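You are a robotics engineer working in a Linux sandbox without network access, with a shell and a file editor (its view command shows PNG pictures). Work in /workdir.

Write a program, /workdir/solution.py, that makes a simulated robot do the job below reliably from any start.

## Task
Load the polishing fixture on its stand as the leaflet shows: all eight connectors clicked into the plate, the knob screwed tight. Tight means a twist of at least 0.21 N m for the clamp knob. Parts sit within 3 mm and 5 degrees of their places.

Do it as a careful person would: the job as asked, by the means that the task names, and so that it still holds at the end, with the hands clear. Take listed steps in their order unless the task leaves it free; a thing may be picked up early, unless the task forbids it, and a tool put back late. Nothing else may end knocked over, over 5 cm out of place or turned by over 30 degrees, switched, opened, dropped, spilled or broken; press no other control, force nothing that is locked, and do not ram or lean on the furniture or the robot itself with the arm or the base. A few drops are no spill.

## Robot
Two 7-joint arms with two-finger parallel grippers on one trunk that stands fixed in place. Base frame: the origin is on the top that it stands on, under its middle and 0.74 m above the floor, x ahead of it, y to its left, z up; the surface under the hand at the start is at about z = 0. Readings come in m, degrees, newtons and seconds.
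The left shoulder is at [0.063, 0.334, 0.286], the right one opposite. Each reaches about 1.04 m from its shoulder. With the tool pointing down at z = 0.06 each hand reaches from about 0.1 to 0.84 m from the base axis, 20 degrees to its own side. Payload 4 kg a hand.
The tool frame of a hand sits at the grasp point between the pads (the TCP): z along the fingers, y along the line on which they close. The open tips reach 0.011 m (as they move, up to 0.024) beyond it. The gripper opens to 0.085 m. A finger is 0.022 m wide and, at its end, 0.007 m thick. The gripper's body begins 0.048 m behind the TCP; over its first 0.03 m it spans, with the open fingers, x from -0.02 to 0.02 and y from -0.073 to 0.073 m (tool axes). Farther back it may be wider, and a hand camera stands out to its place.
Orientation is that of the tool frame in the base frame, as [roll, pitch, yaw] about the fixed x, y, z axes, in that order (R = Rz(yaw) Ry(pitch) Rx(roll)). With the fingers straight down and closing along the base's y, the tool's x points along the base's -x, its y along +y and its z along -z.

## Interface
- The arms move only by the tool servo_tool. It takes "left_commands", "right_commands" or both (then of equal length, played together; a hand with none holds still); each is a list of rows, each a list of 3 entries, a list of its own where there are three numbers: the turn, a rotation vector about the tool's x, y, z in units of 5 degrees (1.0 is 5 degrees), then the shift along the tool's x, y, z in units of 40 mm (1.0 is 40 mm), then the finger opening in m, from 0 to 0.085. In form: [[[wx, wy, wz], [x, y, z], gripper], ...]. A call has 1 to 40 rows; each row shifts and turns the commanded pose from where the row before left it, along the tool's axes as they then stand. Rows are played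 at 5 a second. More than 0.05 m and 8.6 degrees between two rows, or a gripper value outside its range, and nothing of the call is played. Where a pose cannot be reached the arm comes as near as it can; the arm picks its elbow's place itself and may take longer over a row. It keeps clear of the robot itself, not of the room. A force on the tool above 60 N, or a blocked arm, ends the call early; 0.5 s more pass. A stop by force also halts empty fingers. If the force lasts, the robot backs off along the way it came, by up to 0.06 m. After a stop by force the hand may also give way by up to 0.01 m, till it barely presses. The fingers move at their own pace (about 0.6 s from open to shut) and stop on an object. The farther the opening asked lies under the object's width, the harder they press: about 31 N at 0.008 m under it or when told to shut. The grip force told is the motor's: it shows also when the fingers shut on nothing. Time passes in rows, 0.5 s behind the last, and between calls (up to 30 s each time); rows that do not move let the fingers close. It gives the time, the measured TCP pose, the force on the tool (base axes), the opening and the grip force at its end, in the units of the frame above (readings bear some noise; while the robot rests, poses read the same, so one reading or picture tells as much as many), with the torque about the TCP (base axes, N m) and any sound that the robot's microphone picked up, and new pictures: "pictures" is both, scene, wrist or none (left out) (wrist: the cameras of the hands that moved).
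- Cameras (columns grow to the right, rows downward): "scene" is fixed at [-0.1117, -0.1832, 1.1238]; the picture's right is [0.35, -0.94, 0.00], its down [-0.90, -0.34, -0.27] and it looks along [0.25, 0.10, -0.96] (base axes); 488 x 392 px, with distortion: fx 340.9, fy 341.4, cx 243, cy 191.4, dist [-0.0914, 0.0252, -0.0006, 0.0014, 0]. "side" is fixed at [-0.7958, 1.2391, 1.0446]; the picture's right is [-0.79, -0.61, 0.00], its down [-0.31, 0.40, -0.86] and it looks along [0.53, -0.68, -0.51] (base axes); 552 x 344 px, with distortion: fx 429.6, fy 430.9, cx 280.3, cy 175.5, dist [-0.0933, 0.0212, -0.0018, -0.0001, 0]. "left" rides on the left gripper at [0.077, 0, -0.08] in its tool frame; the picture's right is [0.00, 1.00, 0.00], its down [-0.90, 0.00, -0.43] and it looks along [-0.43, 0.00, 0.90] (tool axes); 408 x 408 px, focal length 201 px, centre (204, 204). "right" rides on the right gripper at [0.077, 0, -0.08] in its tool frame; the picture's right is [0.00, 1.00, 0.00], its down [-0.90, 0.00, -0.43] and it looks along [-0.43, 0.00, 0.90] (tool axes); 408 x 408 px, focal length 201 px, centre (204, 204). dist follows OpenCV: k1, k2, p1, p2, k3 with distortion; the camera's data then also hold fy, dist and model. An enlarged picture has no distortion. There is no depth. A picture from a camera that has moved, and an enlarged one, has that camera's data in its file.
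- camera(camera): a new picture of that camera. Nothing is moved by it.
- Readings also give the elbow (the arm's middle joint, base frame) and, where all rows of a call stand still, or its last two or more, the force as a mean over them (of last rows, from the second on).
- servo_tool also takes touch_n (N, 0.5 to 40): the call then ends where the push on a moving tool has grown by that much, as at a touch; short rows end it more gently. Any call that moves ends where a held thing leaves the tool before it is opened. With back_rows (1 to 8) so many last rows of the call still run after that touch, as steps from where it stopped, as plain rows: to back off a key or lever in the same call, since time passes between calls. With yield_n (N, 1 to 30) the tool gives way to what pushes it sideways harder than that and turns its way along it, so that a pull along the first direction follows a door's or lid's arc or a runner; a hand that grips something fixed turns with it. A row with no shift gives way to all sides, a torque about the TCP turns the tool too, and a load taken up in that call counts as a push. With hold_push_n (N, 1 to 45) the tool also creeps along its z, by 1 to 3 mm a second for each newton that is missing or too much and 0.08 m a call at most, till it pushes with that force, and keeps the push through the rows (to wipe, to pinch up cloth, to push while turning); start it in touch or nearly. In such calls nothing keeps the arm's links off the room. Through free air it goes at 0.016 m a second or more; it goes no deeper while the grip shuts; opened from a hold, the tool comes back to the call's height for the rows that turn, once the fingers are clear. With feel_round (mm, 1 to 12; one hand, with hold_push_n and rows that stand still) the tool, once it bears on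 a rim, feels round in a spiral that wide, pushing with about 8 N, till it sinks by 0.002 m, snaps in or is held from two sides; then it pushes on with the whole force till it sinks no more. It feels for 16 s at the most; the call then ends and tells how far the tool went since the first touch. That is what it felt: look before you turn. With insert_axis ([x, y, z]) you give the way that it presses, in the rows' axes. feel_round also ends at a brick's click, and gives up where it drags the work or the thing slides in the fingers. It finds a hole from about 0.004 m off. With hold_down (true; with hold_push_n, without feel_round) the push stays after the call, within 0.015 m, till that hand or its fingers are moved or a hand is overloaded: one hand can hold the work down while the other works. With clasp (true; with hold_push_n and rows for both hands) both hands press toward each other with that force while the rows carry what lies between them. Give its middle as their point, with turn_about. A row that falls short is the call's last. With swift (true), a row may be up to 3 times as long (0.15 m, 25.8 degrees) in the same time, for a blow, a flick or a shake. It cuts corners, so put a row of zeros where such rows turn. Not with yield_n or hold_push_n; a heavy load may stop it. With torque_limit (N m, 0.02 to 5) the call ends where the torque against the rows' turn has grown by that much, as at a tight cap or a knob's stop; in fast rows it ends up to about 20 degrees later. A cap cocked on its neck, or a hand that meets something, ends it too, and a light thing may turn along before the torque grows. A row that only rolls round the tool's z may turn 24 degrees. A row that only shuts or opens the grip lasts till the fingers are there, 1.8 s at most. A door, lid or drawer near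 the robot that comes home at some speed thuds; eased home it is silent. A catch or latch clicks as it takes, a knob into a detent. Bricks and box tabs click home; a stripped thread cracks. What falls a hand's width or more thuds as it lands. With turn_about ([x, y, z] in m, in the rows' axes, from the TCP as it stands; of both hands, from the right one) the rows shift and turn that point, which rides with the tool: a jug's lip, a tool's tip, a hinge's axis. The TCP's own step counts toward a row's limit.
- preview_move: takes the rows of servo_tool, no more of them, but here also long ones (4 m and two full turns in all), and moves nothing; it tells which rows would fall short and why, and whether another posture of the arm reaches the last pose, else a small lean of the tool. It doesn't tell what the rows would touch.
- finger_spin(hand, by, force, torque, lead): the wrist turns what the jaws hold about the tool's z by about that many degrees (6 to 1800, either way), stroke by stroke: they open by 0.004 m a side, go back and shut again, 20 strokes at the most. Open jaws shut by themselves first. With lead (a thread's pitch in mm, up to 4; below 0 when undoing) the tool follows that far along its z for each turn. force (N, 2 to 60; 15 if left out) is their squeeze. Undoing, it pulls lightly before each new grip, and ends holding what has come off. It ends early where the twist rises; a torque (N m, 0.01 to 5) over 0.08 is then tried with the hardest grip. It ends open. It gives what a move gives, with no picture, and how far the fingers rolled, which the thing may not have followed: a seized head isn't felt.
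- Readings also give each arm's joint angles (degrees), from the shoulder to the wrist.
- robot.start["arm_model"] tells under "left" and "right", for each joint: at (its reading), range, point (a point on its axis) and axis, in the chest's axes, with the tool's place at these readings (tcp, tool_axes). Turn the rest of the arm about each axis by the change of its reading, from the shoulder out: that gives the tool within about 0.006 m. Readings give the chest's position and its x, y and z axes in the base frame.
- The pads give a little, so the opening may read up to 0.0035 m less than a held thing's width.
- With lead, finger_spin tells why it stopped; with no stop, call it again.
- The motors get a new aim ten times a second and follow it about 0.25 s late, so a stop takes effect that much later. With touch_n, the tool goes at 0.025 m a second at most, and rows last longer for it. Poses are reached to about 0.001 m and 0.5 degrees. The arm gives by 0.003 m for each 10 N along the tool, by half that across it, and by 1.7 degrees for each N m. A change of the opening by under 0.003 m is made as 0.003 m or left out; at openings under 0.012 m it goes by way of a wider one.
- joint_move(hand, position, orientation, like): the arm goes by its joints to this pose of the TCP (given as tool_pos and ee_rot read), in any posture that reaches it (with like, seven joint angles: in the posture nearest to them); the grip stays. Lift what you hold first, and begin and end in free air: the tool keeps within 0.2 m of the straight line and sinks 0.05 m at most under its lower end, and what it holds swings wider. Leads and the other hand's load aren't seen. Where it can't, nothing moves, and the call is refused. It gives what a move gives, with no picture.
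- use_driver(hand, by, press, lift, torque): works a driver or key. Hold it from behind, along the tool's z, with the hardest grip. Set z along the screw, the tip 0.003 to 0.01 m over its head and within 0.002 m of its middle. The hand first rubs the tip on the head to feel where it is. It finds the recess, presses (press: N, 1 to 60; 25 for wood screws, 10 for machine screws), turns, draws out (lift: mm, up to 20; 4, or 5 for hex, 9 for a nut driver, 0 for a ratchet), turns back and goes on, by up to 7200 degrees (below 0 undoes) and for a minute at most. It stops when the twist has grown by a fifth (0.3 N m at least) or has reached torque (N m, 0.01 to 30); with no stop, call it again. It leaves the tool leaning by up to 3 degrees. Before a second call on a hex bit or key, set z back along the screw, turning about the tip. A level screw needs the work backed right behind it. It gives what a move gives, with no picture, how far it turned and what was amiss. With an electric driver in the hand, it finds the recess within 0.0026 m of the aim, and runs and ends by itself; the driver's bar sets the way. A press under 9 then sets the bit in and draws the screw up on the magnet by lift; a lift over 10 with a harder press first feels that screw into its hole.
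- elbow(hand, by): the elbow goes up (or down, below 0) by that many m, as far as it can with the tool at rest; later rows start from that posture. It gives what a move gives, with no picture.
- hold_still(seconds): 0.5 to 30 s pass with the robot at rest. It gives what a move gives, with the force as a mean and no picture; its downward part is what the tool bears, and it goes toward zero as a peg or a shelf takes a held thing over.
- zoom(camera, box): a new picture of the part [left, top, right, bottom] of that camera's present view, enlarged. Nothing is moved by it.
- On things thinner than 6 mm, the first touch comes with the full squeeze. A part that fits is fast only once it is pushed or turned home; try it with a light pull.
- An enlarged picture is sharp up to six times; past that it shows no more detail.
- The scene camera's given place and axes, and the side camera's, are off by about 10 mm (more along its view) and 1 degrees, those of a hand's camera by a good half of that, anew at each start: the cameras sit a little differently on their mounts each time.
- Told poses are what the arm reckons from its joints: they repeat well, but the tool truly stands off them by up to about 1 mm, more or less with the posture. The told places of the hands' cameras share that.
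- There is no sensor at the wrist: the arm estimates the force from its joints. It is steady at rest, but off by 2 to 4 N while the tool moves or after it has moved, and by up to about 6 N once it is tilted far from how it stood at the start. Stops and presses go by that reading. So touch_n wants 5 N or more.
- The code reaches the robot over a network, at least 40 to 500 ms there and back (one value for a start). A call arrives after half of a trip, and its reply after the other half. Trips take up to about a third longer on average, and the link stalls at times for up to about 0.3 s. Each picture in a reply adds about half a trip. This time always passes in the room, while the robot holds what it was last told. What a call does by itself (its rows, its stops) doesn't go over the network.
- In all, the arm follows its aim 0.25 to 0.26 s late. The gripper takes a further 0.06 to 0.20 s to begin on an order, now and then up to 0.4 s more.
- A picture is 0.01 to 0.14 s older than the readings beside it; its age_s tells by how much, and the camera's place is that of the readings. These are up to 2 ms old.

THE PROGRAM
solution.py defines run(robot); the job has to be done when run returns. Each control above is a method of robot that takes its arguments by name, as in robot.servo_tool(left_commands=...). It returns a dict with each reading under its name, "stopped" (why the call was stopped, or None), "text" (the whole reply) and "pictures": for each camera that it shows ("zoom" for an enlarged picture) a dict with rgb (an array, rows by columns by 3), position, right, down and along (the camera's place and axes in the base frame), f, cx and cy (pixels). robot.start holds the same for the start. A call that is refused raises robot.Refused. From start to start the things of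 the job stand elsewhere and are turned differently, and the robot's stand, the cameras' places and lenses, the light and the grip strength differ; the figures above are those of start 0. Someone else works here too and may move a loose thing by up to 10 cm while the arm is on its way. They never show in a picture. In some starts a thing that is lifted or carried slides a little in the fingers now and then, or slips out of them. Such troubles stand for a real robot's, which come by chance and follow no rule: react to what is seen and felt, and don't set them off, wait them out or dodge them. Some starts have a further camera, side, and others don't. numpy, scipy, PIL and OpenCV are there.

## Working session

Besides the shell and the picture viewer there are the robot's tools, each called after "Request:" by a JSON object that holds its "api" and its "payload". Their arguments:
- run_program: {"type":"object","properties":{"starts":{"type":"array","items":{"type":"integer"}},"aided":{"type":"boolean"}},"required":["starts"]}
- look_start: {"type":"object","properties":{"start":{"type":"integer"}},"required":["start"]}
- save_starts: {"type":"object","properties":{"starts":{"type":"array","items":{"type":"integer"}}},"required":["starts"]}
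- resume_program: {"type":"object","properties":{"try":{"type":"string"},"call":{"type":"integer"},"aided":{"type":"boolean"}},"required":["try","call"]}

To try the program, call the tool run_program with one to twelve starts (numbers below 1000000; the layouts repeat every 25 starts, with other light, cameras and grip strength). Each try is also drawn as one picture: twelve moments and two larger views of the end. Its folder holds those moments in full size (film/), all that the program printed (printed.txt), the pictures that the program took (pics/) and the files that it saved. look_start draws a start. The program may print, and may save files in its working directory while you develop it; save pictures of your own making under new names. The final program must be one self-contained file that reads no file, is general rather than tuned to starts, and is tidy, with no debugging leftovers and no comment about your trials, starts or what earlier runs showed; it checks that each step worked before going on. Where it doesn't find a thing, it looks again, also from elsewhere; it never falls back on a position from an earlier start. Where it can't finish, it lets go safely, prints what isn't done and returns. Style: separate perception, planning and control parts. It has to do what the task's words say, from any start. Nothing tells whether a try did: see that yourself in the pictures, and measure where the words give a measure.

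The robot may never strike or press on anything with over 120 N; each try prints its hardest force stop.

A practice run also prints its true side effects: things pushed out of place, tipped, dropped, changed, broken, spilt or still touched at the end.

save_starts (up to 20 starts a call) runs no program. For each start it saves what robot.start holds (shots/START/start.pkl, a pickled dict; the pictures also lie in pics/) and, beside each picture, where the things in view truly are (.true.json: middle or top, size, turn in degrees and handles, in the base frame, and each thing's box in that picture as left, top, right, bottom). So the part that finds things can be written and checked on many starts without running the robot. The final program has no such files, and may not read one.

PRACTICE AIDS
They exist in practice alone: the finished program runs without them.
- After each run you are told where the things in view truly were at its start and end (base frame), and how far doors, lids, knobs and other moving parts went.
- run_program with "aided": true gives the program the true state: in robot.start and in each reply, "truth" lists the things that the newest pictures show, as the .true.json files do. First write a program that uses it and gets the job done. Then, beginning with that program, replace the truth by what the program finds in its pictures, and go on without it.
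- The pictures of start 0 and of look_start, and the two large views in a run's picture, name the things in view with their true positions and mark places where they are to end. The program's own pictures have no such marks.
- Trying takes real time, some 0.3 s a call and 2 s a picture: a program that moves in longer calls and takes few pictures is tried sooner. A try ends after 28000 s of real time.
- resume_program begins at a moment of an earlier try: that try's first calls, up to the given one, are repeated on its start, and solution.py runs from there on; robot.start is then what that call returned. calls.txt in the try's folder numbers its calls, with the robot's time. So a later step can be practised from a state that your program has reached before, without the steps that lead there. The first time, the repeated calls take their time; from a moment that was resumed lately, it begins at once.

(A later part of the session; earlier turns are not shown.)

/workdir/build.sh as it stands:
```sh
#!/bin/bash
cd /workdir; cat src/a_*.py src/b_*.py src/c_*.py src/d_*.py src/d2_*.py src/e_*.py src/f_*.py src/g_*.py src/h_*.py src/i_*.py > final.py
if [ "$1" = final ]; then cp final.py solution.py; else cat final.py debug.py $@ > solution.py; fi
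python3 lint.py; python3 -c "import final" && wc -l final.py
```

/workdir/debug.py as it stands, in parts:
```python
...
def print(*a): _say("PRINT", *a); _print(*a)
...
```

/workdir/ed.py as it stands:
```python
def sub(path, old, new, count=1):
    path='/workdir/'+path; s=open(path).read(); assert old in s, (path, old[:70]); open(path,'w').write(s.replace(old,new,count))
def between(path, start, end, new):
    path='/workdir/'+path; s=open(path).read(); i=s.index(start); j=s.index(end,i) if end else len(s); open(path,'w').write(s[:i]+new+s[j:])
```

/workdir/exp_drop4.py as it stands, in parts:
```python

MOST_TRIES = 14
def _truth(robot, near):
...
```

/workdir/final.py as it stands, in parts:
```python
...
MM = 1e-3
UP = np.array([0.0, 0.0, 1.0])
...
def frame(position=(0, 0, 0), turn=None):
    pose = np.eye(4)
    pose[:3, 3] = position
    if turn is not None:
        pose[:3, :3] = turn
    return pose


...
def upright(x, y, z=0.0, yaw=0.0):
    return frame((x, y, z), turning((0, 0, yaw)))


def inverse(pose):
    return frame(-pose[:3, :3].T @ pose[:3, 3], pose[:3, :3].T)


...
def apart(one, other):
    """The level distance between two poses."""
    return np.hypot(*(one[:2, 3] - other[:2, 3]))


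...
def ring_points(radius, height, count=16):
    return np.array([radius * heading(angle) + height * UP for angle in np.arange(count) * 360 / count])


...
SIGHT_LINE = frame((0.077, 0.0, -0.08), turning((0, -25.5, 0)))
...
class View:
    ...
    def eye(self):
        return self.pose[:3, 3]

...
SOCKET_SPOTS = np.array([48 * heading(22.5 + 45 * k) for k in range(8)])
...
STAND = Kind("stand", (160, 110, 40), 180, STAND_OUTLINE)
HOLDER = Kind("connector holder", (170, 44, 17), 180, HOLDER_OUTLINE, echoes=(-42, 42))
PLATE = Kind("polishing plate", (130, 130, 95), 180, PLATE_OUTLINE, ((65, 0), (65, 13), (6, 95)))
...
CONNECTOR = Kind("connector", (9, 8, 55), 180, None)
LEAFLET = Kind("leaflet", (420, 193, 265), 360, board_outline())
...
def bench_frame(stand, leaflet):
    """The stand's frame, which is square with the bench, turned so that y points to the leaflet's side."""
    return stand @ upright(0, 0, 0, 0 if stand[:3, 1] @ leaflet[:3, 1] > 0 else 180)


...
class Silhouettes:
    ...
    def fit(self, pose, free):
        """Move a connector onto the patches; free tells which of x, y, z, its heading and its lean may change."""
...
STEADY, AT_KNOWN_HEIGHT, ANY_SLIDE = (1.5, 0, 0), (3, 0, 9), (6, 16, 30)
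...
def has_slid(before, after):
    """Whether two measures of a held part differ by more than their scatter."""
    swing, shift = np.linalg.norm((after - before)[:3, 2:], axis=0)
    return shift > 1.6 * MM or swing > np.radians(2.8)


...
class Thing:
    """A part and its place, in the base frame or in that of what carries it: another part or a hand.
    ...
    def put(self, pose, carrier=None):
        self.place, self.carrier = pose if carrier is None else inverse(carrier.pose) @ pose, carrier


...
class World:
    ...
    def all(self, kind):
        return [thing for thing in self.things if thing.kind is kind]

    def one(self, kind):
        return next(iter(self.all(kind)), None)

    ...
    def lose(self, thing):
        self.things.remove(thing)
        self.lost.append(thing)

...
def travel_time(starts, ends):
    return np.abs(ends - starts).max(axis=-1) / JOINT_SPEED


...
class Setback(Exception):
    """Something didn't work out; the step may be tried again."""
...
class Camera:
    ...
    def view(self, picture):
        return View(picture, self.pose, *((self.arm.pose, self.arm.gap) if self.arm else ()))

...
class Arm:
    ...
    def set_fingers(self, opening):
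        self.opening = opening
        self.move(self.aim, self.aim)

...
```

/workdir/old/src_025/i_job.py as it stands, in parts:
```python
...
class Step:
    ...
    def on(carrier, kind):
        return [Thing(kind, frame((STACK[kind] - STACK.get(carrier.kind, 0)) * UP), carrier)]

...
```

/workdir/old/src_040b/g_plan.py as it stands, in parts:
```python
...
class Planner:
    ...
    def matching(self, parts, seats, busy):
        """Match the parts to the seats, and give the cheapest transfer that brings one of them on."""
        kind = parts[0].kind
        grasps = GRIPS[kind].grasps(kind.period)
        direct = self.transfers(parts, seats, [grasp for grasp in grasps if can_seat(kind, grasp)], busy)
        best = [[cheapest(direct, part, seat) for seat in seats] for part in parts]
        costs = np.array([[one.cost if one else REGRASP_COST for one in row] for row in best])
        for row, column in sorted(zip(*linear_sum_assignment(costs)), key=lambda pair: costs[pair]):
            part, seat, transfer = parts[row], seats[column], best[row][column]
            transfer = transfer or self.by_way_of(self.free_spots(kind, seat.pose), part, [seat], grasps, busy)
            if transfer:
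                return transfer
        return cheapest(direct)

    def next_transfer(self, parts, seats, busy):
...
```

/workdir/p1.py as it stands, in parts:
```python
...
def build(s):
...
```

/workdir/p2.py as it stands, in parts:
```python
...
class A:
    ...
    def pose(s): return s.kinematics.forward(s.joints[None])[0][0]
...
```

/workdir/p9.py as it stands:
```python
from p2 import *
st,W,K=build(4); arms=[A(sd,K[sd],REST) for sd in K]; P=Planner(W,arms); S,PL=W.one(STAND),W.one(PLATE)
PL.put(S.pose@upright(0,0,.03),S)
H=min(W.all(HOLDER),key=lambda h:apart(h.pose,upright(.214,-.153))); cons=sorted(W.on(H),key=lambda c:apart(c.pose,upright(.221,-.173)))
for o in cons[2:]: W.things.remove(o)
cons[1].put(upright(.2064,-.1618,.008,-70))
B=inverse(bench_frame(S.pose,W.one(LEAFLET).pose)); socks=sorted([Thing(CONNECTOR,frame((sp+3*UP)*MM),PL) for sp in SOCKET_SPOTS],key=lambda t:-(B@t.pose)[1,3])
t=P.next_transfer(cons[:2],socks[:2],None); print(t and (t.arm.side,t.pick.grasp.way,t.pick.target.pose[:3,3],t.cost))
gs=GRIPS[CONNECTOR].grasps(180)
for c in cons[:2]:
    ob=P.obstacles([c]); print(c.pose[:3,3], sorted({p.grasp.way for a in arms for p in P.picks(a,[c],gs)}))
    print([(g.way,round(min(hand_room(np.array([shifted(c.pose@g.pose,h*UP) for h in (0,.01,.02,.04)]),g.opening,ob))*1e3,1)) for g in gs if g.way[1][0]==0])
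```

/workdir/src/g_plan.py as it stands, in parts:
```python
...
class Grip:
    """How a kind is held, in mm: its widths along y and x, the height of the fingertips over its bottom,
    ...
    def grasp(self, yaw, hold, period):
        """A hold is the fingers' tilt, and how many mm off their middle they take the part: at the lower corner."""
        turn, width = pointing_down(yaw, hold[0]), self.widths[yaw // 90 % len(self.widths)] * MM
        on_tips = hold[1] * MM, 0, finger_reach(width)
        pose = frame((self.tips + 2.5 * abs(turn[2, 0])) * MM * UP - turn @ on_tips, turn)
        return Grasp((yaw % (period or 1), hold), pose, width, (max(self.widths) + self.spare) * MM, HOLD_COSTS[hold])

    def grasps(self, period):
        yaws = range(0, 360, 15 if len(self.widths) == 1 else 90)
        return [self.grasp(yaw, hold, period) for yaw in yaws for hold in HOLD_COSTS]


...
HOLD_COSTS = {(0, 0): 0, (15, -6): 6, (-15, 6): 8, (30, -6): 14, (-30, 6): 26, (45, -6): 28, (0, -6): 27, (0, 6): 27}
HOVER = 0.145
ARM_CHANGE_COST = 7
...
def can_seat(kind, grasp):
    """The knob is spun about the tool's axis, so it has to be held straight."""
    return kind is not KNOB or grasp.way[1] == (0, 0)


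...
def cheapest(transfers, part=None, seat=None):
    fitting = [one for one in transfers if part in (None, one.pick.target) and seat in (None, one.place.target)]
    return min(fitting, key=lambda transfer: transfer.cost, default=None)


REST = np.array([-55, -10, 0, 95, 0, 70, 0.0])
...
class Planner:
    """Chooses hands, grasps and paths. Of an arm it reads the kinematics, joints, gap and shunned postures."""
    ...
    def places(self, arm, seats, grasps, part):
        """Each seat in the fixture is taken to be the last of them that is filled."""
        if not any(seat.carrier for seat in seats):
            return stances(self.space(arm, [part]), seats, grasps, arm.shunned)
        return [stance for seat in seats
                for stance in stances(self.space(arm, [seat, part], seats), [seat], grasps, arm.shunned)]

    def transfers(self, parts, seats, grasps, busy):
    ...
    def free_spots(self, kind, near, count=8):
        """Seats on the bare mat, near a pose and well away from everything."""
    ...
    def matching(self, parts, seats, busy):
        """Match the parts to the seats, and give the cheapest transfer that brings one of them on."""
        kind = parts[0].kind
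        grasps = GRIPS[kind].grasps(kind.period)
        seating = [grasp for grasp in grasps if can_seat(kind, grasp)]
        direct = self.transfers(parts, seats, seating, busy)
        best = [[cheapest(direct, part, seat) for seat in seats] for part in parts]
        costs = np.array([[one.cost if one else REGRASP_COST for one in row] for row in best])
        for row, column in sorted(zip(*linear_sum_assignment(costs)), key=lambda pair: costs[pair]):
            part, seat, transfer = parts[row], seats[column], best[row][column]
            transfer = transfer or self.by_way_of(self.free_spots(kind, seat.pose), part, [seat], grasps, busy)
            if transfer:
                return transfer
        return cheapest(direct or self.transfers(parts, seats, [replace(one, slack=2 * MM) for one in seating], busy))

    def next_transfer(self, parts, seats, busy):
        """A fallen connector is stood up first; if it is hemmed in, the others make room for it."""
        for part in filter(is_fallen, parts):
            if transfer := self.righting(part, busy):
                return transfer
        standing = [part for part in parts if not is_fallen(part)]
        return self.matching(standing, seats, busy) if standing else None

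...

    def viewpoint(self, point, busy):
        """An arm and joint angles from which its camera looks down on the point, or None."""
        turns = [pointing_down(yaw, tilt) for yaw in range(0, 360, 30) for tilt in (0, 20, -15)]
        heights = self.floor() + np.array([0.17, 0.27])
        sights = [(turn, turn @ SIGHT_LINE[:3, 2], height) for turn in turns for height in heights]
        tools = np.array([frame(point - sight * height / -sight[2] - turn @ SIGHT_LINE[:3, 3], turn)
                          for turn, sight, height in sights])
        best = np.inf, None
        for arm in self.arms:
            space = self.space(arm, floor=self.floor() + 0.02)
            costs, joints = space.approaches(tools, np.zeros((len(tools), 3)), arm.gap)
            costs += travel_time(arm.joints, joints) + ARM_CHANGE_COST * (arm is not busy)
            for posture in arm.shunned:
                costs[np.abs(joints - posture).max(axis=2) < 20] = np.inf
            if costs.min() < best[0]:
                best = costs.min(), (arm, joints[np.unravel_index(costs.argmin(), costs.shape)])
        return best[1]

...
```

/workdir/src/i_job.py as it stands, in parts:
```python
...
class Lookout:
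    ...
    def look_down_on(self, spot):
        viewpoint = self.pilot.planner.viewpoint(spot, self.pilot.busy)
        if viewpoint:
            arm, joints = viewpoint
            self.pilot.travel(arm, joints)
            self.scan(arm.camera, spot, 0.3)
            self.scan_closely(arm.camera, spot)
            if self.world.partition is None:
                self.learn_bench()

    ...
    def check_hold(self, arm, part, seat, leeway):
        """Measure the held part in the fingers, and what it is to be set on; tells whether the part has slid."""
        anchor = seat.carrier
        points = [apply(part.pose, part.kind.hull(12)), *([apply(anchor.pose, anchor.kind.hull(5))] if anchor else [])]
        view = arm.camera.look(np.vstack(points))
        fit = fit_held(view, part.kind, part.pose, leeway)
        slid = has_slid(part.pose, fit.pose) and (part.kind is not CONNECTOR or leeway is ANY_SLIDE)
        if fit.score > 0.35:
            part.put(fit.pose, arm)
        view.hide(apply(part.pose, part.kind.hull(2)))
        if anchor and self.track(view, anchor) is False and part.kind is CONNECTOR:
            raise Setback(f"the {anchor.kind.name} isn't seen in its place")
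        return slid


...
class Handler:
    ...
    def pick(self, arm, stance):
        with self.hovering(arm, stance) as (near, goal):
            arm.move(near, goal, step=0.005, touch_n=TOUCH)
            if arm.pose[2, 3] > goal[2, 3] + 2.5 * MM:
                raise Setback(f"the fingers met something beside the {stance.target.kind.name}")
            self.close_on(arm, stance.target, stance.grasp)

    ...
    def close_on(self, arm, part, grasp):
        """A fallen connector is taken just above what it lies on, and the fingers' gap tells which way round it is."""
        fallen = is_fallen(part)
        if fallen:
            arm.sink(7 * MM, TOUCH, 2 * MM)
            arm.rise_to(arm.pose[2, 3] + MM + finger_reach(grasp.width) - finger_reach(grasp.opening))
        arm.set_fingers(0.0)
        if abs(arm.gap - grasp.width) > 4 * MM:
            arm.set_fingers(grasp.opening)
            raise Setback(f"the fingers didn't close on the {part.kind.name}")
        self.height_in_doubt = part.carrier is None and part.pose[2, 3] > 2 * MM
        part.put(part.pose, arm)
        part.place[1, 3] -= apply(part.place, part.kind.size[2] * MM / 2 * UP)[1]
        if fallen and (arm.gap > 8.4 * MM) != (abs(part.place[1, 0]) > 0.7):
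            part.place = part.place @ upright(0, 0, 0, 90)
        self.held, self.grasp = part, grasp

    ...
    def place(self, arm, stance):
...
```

View /workdir/v/a.png

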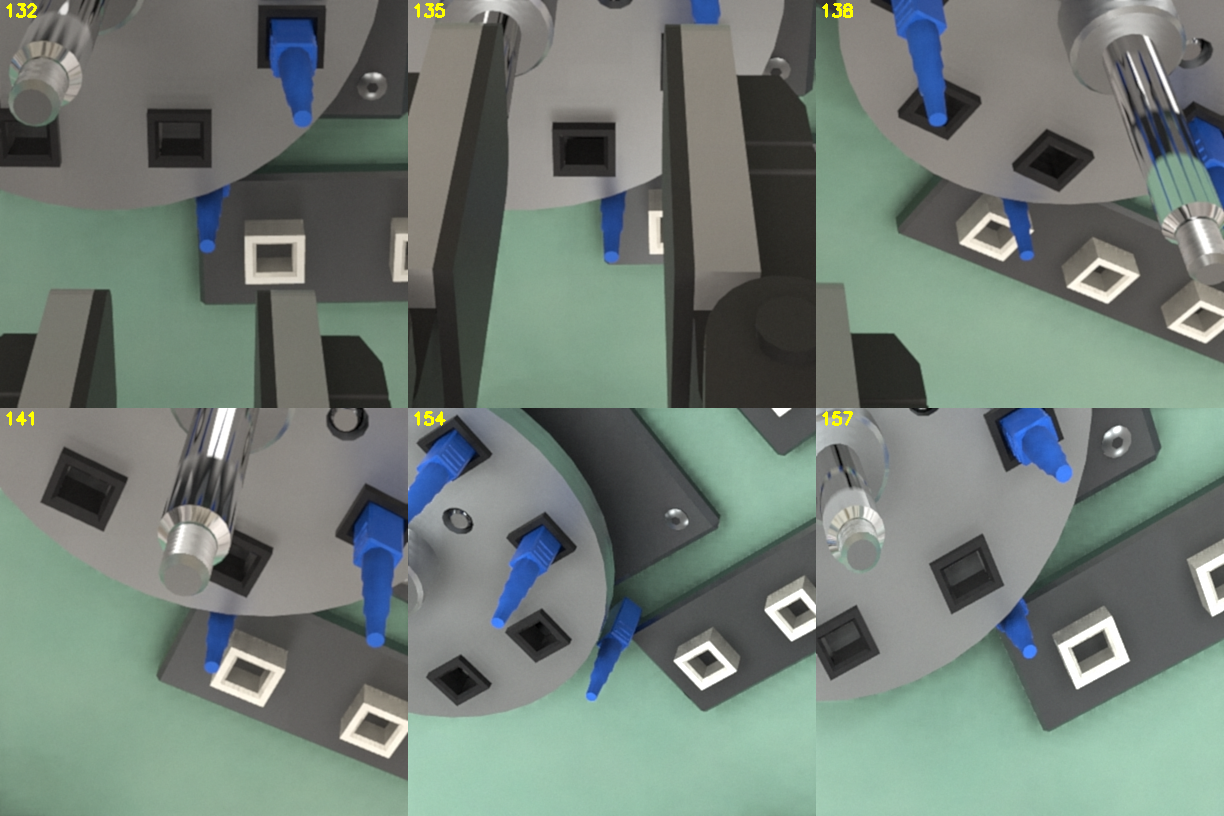

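```bash
cd /workdir; for s in 6 17 19; do echo == $s; grep -E "DROP|TRUTH|silh|DRAG|PRINT|PICK connector [a-z]+ \(-?[0-9]+, -?[0-9]|STAGE" runs/043_start$s/debug.txt | grep -v "s0.00\|s0.[0-4]" | cut -c1-150 | sed 's/\] \[(\[.*//' | head -$([ $s = 6 ] && echo 22 || echo 34) ; done; f=runs/043_start6/debug.txt; n=$(grep -n "didn't close" $f | head -1 | cut -d: -f1); sed -n "$((n-10)),${n}p" $f | cut -c1-150
```

```text
== 6
[72 t94] DROP [ 239.8  -105.    144.56]
[74 t97] TRUTH [([0.215, -0.115, 0.012], 101.0, 90)
[75 t98] PRINT Setback: the connector slipped out.
[83 t102]   silh#40,37 mid[ 214.56 -113.62   15.86] lean89 dir-169 s0.88/1.00
[83 t102] PICK connector right (-125, 22) c12 [ 241.55 -108.35   15.58]
[95 t124] PRINT Setback: the fingers didn't close on the connector.
[95 t124] PICK connector left (-70, 22) c1 [ 243.25 -109.33   15.58]
[110 t159] PRINT Setback: the fingers didn't close on the connector.
[110 t159] PICK connector left (-70, 22) c1 [ 243.49 -109.6    15.58]
[122 t182] PRINT Setback: the fingers didn't close on the connector.
[122 t182] PICK connector left (-70, 22) c1 [ 245.4  -114.57   15.58]
[134 t204] PRINT Setback: the fingers didn't close on the connector.
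[134 t204] PICK connector left (-70, 22) c2 [ 246.86 -108.53   15.58]
[147 t229] PRINT Setback: the fingers didn't close on the connector.
[147 t229] PICK connector left (-70, 22) c2 [ 248.43 -115.94   15.58]
[159 t252] PRINT Setback: the fingers didn't close on the connector.
[159 t252] PICK connector left (-85, -10) c11 [ 251.37 -113.03   15.58]
[170 t274] PLACE connector left (-85, -10) c0 [ 358.37 -153.03    4.  ] STAGE
[180 t284] PICK connector left (-35, 3) c0 [ 356.25 -153.07    4.  ]
[192 t302] PLACE connector left (-35, 3) c2 [ 156.25 -273.07    0.  ] STAGE
[198 t311] PRINT Setback: the connector has slid in the fingers.
[198 t311] PLACE connector left (-35, 3) c2 [ 156.7  -272.45    0.  ] STAGE
== 17
[93 t164] DROP [261.3  -69.78 144.25]
[95 t167] TRUTH [([0.229, -0.071, 0.004], -96.0, 90)
[96 t170] PRINT Setback: the connector slipped out.
[104 t177]   silh#56,53 mid[229.06 -70.76   4.5 ] lean90 dir174 s0.98/1.00
[104 t177] PICK connector right (-75, 3) c1 [256.41 -73.59   4.5 ]
[115 t206] PLACE connector right (-75, 3) c0 [ 356.41 -280.59    4.  ] STAGE
[125 t221] PICK connector right (-35, 3) c1 [ 356.49 -279.13    4.  ]
[136 t242] PLACE connector right (-35, 3) c0 [ 476.49 -339.13    0.  ] STAGE
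[142 t255] PRINT Setback: the connector has slid in the fingers.
[142 t255] PLACE connector right (-35, 3) c0 [ 475.6  -340.08    0.  ] STAGE
[186 t332] DROP [276.5  -62.39 145.3 ]
[188 t335] TRUTH [([0.281, -0.026, 0.005], 84.0, 90)
[189 t338] PRINT Setback: the connector slipped out.
[197 t344]   silh#85,82 mid[280.17 -26.36   4.5 ] lean90 dir84 s0.66/0.75
[197 t344] PICK connector right (-70, 22) c12 [277.33 -53.71   4.5 ]
[209 t382] PRINT Setback: the fingers didn't close on the connector.
[209 t382] PICK connector right (-70, 22) c12 [277.67 -54.05   4.5 ]
[221 t410] PRINT Setback: the fingers didn't close on the connector.
[221 t410] DRAG right (180, 0, 10, 4) c7 [278.45 -54.29   4.5 ] by [-22.5  -38.97   0.  ]
[232 t440] TRUTH [([0.262, -0.069, 0.005], 75.0, 90)
[244 t455]   silh#103,97 mid[262.06 -68.25   4.5 ] lean90 dir75 s0.66/0.77
[244 t455]   silh#103,100 mid[262.14 -68.44   4.5 ] lean90 dir75 s0.73/0.77
[244 t455] PICK connector right (62, 3) c4 [254.95 -94.98   4.5 ]
[255 t485] PLACE connector right (62, 3) c2 [ 114.95 -214.98    0.  ] STAGE
[371 t693] DROP [175.04 -15.15 145.94]
[373 t696] TRUTH [([0.162, -0.078, 0.013], -64.0, 71)
[374 t698] PRINT Setback: the connector slipped out.
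[390 t720]   silh#148,139 mid[162.47 -79.45  12.12] lean72 dir-153 s0.60/0.77
[390 t720]   silh#148,142 mid[162.26 -78.23  13.52] lean69 dir-155 s0.68/0.90
[390 t720]   silh#148,145 mid[161.93 -79.25  12.  ] lean90 dir-145 s0.66/0.73
[390 t720] PICK connector right (62, 3) c3 [185.5  -67.48   3.5 ]
[401 t751] PLACE connector right (62, 3) c1 [ 105.5  -207.48    0.  ] STAGE
== 19
[80 t137] DROP [289.84 -21.73 144.87]
[82 t140] TRUTH [([0.254, -0.025, 0.045], -81.0, 90)
[83 t142] PRINT Setback: the connector slipped out.
[95 t154]   silh#46,40 mid[253.77 -25.17  47.55] lean95 dir-172 s0.63/0.75
[95 t154]   silh#46,43 mid[253.36 -24.5   44.14] lean88 dir-170 s0.64/0.75
[95 t154] PICK connector right (-20, 7, 180) c9 [280.46 -19.9   43.32]
[106 t184] PLACE connector right (-20, 7, 180) c0 [ 40.46 147.1    4.  ] STAGE
[117 t199] PICK connector right (-95, 22) c0 [ 41.31 147.7    4.  ]
[128 t226] PLACE connector right (-95, 22) c0 [102.21 166.79   4.  ] STAGE
[138 t240] PICK connector right (62, 3) c0 [102.67 166.5    4.  ]
[149 t262] PLACE connector right (62, 3) c1 [ 42.67 206.5    0.  ] STAGE
[151 t274] PRINT Setback: the right arm didn't arrive: None.
[151 t274] PLACE connector right (62, 3) c5 [ 289.74 -350.43    0.  ] STAGE
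[197 t353] DROP [ 311.03 -133.47  145.18]
[199 t356] TRUTH [([0.29, -0.351, 0.028], -135.0, 0), ([0.302, -0.139, 0.01], -3.0, 78)
[200 t358] PRINT Setback: the connector slipped out.
[208 t365]   silh#79,76 mid[ 303.09 -138.56   12.04] lean77 dir-3 s0.86/1.00
[208 t365] PICK connector right (75, 12) c1 [ 276.38 -137.23    5.66]
[219 t391] PLACE connector right (75, 12) c0 [ 496.38 -270.23    4.  ] STAGE
[230 t406] PICK connector right (52, 3) c0 [ 497.34 -269.48    4.  ]
[242 t426] PRINT Setback: the fingers didn't close on the connector.
[242 t426] PICK connector right (52, 3) c0 [ 497.29 -268.75    4.  ]
[245 t429] PRINT Setback: the connector isn't seen in its place.
[253 t437]   silh#96,93 mid[ 462.88 -339.38    4.5 ] lean90 dir-96 s0.99/1.00
[253 t437] PICK connector right (52, 3) c0 [ 465.54 -312.01    4.5 ]
[264 t459] PLACE connector right (52, 3) c1 [ 325.54 -412.01    0.  ] STAGE
[384 t680] DROP [ 227.11 -106.13  145.52]
[386 t683] TRUTH [([0.219, -0.133, 0.01], -32.0, 81)
[387 t685] PRINT Setback: the connector slipped out.
[395 t691]   silh#135,132 mid[ 218.94 -131.72    8.8 ] lean81 dir-116 s0.81/1.00
[395 t691] PICK connector left (62, 3) c2 [ 230.93 -107.37    4.43]
[407 t713] PRINT Setback: the fingers didn't close on the connector.
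[407 t713] PICK connector left (62, 3) c3 [ 231.14 -108.2     4.43]
[418 t730] PLACE connector left (62, 3) c1 [ 71.14 111.8    0.  ] STAGE
[83 t102]   silh#40,37 mid[ 214.56 -113.62   15.86] lean89 dir-169 s0.88/1.00
[83 t102] PICK connector right (-125, 22) c12 [ 241.55 -108.35   15.58]
[84 t112]   joint r  [ 225.1 -110.7  172.4] F[-0.4  2.2 -1.3] g16.8 dq2 q[ 35.  30.  -2. 107. -14.  77. -19.]   
[88 t114]   servo r  [ 226.8 -112.6   90.1] F[-2.2  2.4 -3.1] g16.8   
[90 t118]   servo r {'touch_n': 9} [ 226.7 -112.9   43.9] F[ 0.1 -0.2 -0.2] g16.8   
[91 t119]   servo r {'touch_n': 9} [ 227.4 -112.4   43.3] F[-1.4  1.3  1.5] g16.8 TOUCH  
[92 t120]   servo r  [ 226.9 -112.6   44.3] F[-2.   0.8 -0.3] g16.8   
[93 t121]   servo r  [ 227.  -112.6   44.3] F[-2.   0.9 -0.3] g0.0   
[94 t122]   servo r  [ 227.  -112.6   44.3] F[-2.   0.9 -0.4] g16.8   
[95 t124]   servo r  [ 227.2 -112.8  173. ] F[-1.7  0.8 -2.2] g16.8   
[95 t124] PRINT Setback: the fingers didn't close on the connector.
```

```bash
cd /workdir; cat > t.py <<'EOF'
from ed import *
sub('src/i_job.py', '''        slid = has_slid(part.pose, fit.pose) and (part.kind is not CONNECTOR or leeway is ANY_SLIDE)
        if fit.score > 0.35:
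            part.put(fit.pose, arm)
''', '''        measured = fit.pose if fit.score > 0.35 else part.pose
        slid = has_slid(part.pose, measured) and (part.kind is not CONNECTOR or leeway is ANY_SLIDE)
        part.put(measured, arm)
''')
sub('src/i_job.py', '''            arm.set_fingers(grasp.opening)
            raise Setback(f"the fingers didn't close''', '''            arm.set_fingers(grasp.opening)
            if fallen:
                self.world.lose(part)
            raise Setback(f"the fingers didn't close''')
sub('src/g_plan.py', '''        return cheapest(direct or self.transfers(parts, seats, [replace(one, slack=2 * MM) for one in seating], busy))
''', '''        return cheapest(direct)
''')
sub('src/g_plan.py', '''        seating = [grasp for grasp in grasps if can_seat(kind, grasp)]
        direct = self.transfers(parts, seats, seating, busy)
''', '''        direct = self.transfers(parts, seats, [grasp for grasp in grasps if can_seat(kind, grasp)], busy)
''')
sub('src/g_plan.py', '''    def next_transfer(''', '''    def plucking(self, parts, busy):
        """The transfer that lifts a connector which stands astray by the tip of its boot, to a free spot."""
        astray = [part for part in parts if part.kind is CONNECTOR and part.carrier is None]
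        return cheapest([transfer for part in astray
                         for transfer in self.transfers([part], self.free_spots(CONNECTOR, part.pose), TIP_GRASPS, busy)])

    def next_transfer(''')
sub('src/g_plan.py', '''        return self.matching(standing, seats, busy) if standing else None''', '''        return (self.matching(standing, seats, busy) or self.plucking(standing, busy)) if standing else None''')
sub('src/g_plan.py', '''HOVER = 0.145''', '''TIP_GRASPS = Grip((5,), 45, 9).grasps(0)
HOVER = 0.145''')
sub('src/g_plan.py', '''    def viewpoint(self, point, busy):
        """An arm and joint angles from which its camera looks down on the point, or None."""''', '''    def viewpoint(self, point, busy, tried):
        """An arm and joint angles from which its camera looks down on the point, best far from the tried places."""''')
sub('src/g_plan.py', '''        best = np.inf, None
        for arm in self.arms:
            space = self.space(arm, floor''', '''        eyes, best = (tools @ SIGHT_LINE)[:, None, :2, 3], (np.inf, None)
        sameness = sum(np.exp(-np.sum((eyes - eye[:2]) ** 2, axis=2) / 0.1 ** 2) for eye in tried)
        for arm in self.arms:
            space = self.space(arm, floor''')
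sub('src/g_plan.py', '''            costs += travel_time(arm.joints, joints) + ARM_CHANGE_COST * (arm is not busy)
            for posture''', '''            costs += travel_time(arm.joints, joints) + ARM_CHANGE_COST * (arm is not busy) + 8 * sameness
            for posture''')
sub('src/i_job.py', '''viewpoint(spot, self.pilot.busy)''', '''viewpoint(spot, self.pilot.busy, [view.eye for view in self.glimpses])''')
EOF
python3 t.py; ./build.sh | tail -3; cat > p10.py <<'EOF'
from p2 import *
def setup(s):
    st,W,K=build(s); arms=[A(sd,K[sd],REST) for sd in K]; P=Planner(W,arms); S,PL=W.one(STAND),W.one(PLATE)
    for a in arms: a.gap=.017
    PL.put(S.pose@upright(0,0,.03),S)
    B=inverse(bench_frame(S.pose,W.one(LEAFLET).pose)); far=lambda t:-(B@t.pose)[1,3]
    socks=sorted([Thing(CONNECTOR,frame((sp+3*UP)*MM),PL) for sp in SOCKET_SPOTS],key=far)
    cons=[c for H in sorted(W.all(HOLDER),key=far) for c in W.on(H)]
    return P,W,arms,PL,socks,cons
for s,xy,yaw,free in ((3,(.195,-.053),-89,(.211,-.019)),(6,(.189,-.026),-78,(.211,.018))):
    P,W,arms,PL,socks,cons=setup(s); seat=min(socks,key=lambda t:apart(t.pose,upright(*free))); socks.remove(seat)
    for c,k in zip(cons,socks): c.put(k.pose,PL)
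    c=cons[7]; c.put(upright(*xy,0,yaw)); t0=time.time(); t=P.next_transfer([c],[seat],None)
    print(s,t and (t.arm.side,t.pick.grasp.way,t.pick.grasp.width,t.place.target.pose[:3,3],round(t.cost)),round(time.time()-t0,1))
    W.lose(c); tried=[]; busy=None
    for off in ((0,0,0),*ring_points(.08,0,3)):
        arm,q=P.viewpoint(c.pose[:3,3]+off,busy,tried); T=travel_time(arm.joints,q); arm.joints=q; busy=arm; tried.append((arm.pose@SIGHT_LINE)[:3,3]); print('  ',arm.side,(tried[-1]-c.pose[:3,3])/MM,round(T))
EOF
timeout 500 python3 p10.py; timeout 100 python3 p9.py | head -1
```

```text
long lines []
DUPLICATES []
2411 final.py
3 ('left', (0, (0, 0)), 0.005, array([ 0.08, -0.11,  0.  ]), 14) 36.3
   right [ 160.3  -277.25  375.07] 3
   right [ 283.52 -117.25  275.06] 1
   right [194.89  69.5  275.05] 1
   right [ -8.85 -51.15 374.9 ] 2
6 ('right', (0, (0, 0)), 0.005, array([0.13, 0.05, 0.  ]), 21) 26.3
   right [ 160.14 -277.21  375.07] 3
   right [ 283.37 -117.28  275.06] 1
   right [194.77  69.41 275.05] 1
   right [ -8.87 -51.29 374.89] 2
('left', (0, (0, 0)), array([ 0.21, -0.16,  0.01]), np.float64(14.294759789125932))
```

```bash
cd /workdir; sed -i 's/^MOST_TRIES = 14/MOST_TRIES = 20/' exp_drop4.py; ./build.sh exp_drop4.py | tail -3; python3 lint.py | head -3; cp -r src old/src_044
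```

```text
long lines []
DUPLICATES []
2411 final.py
unused local radius ring_points
unused local height ring_points
unused local at misses
```

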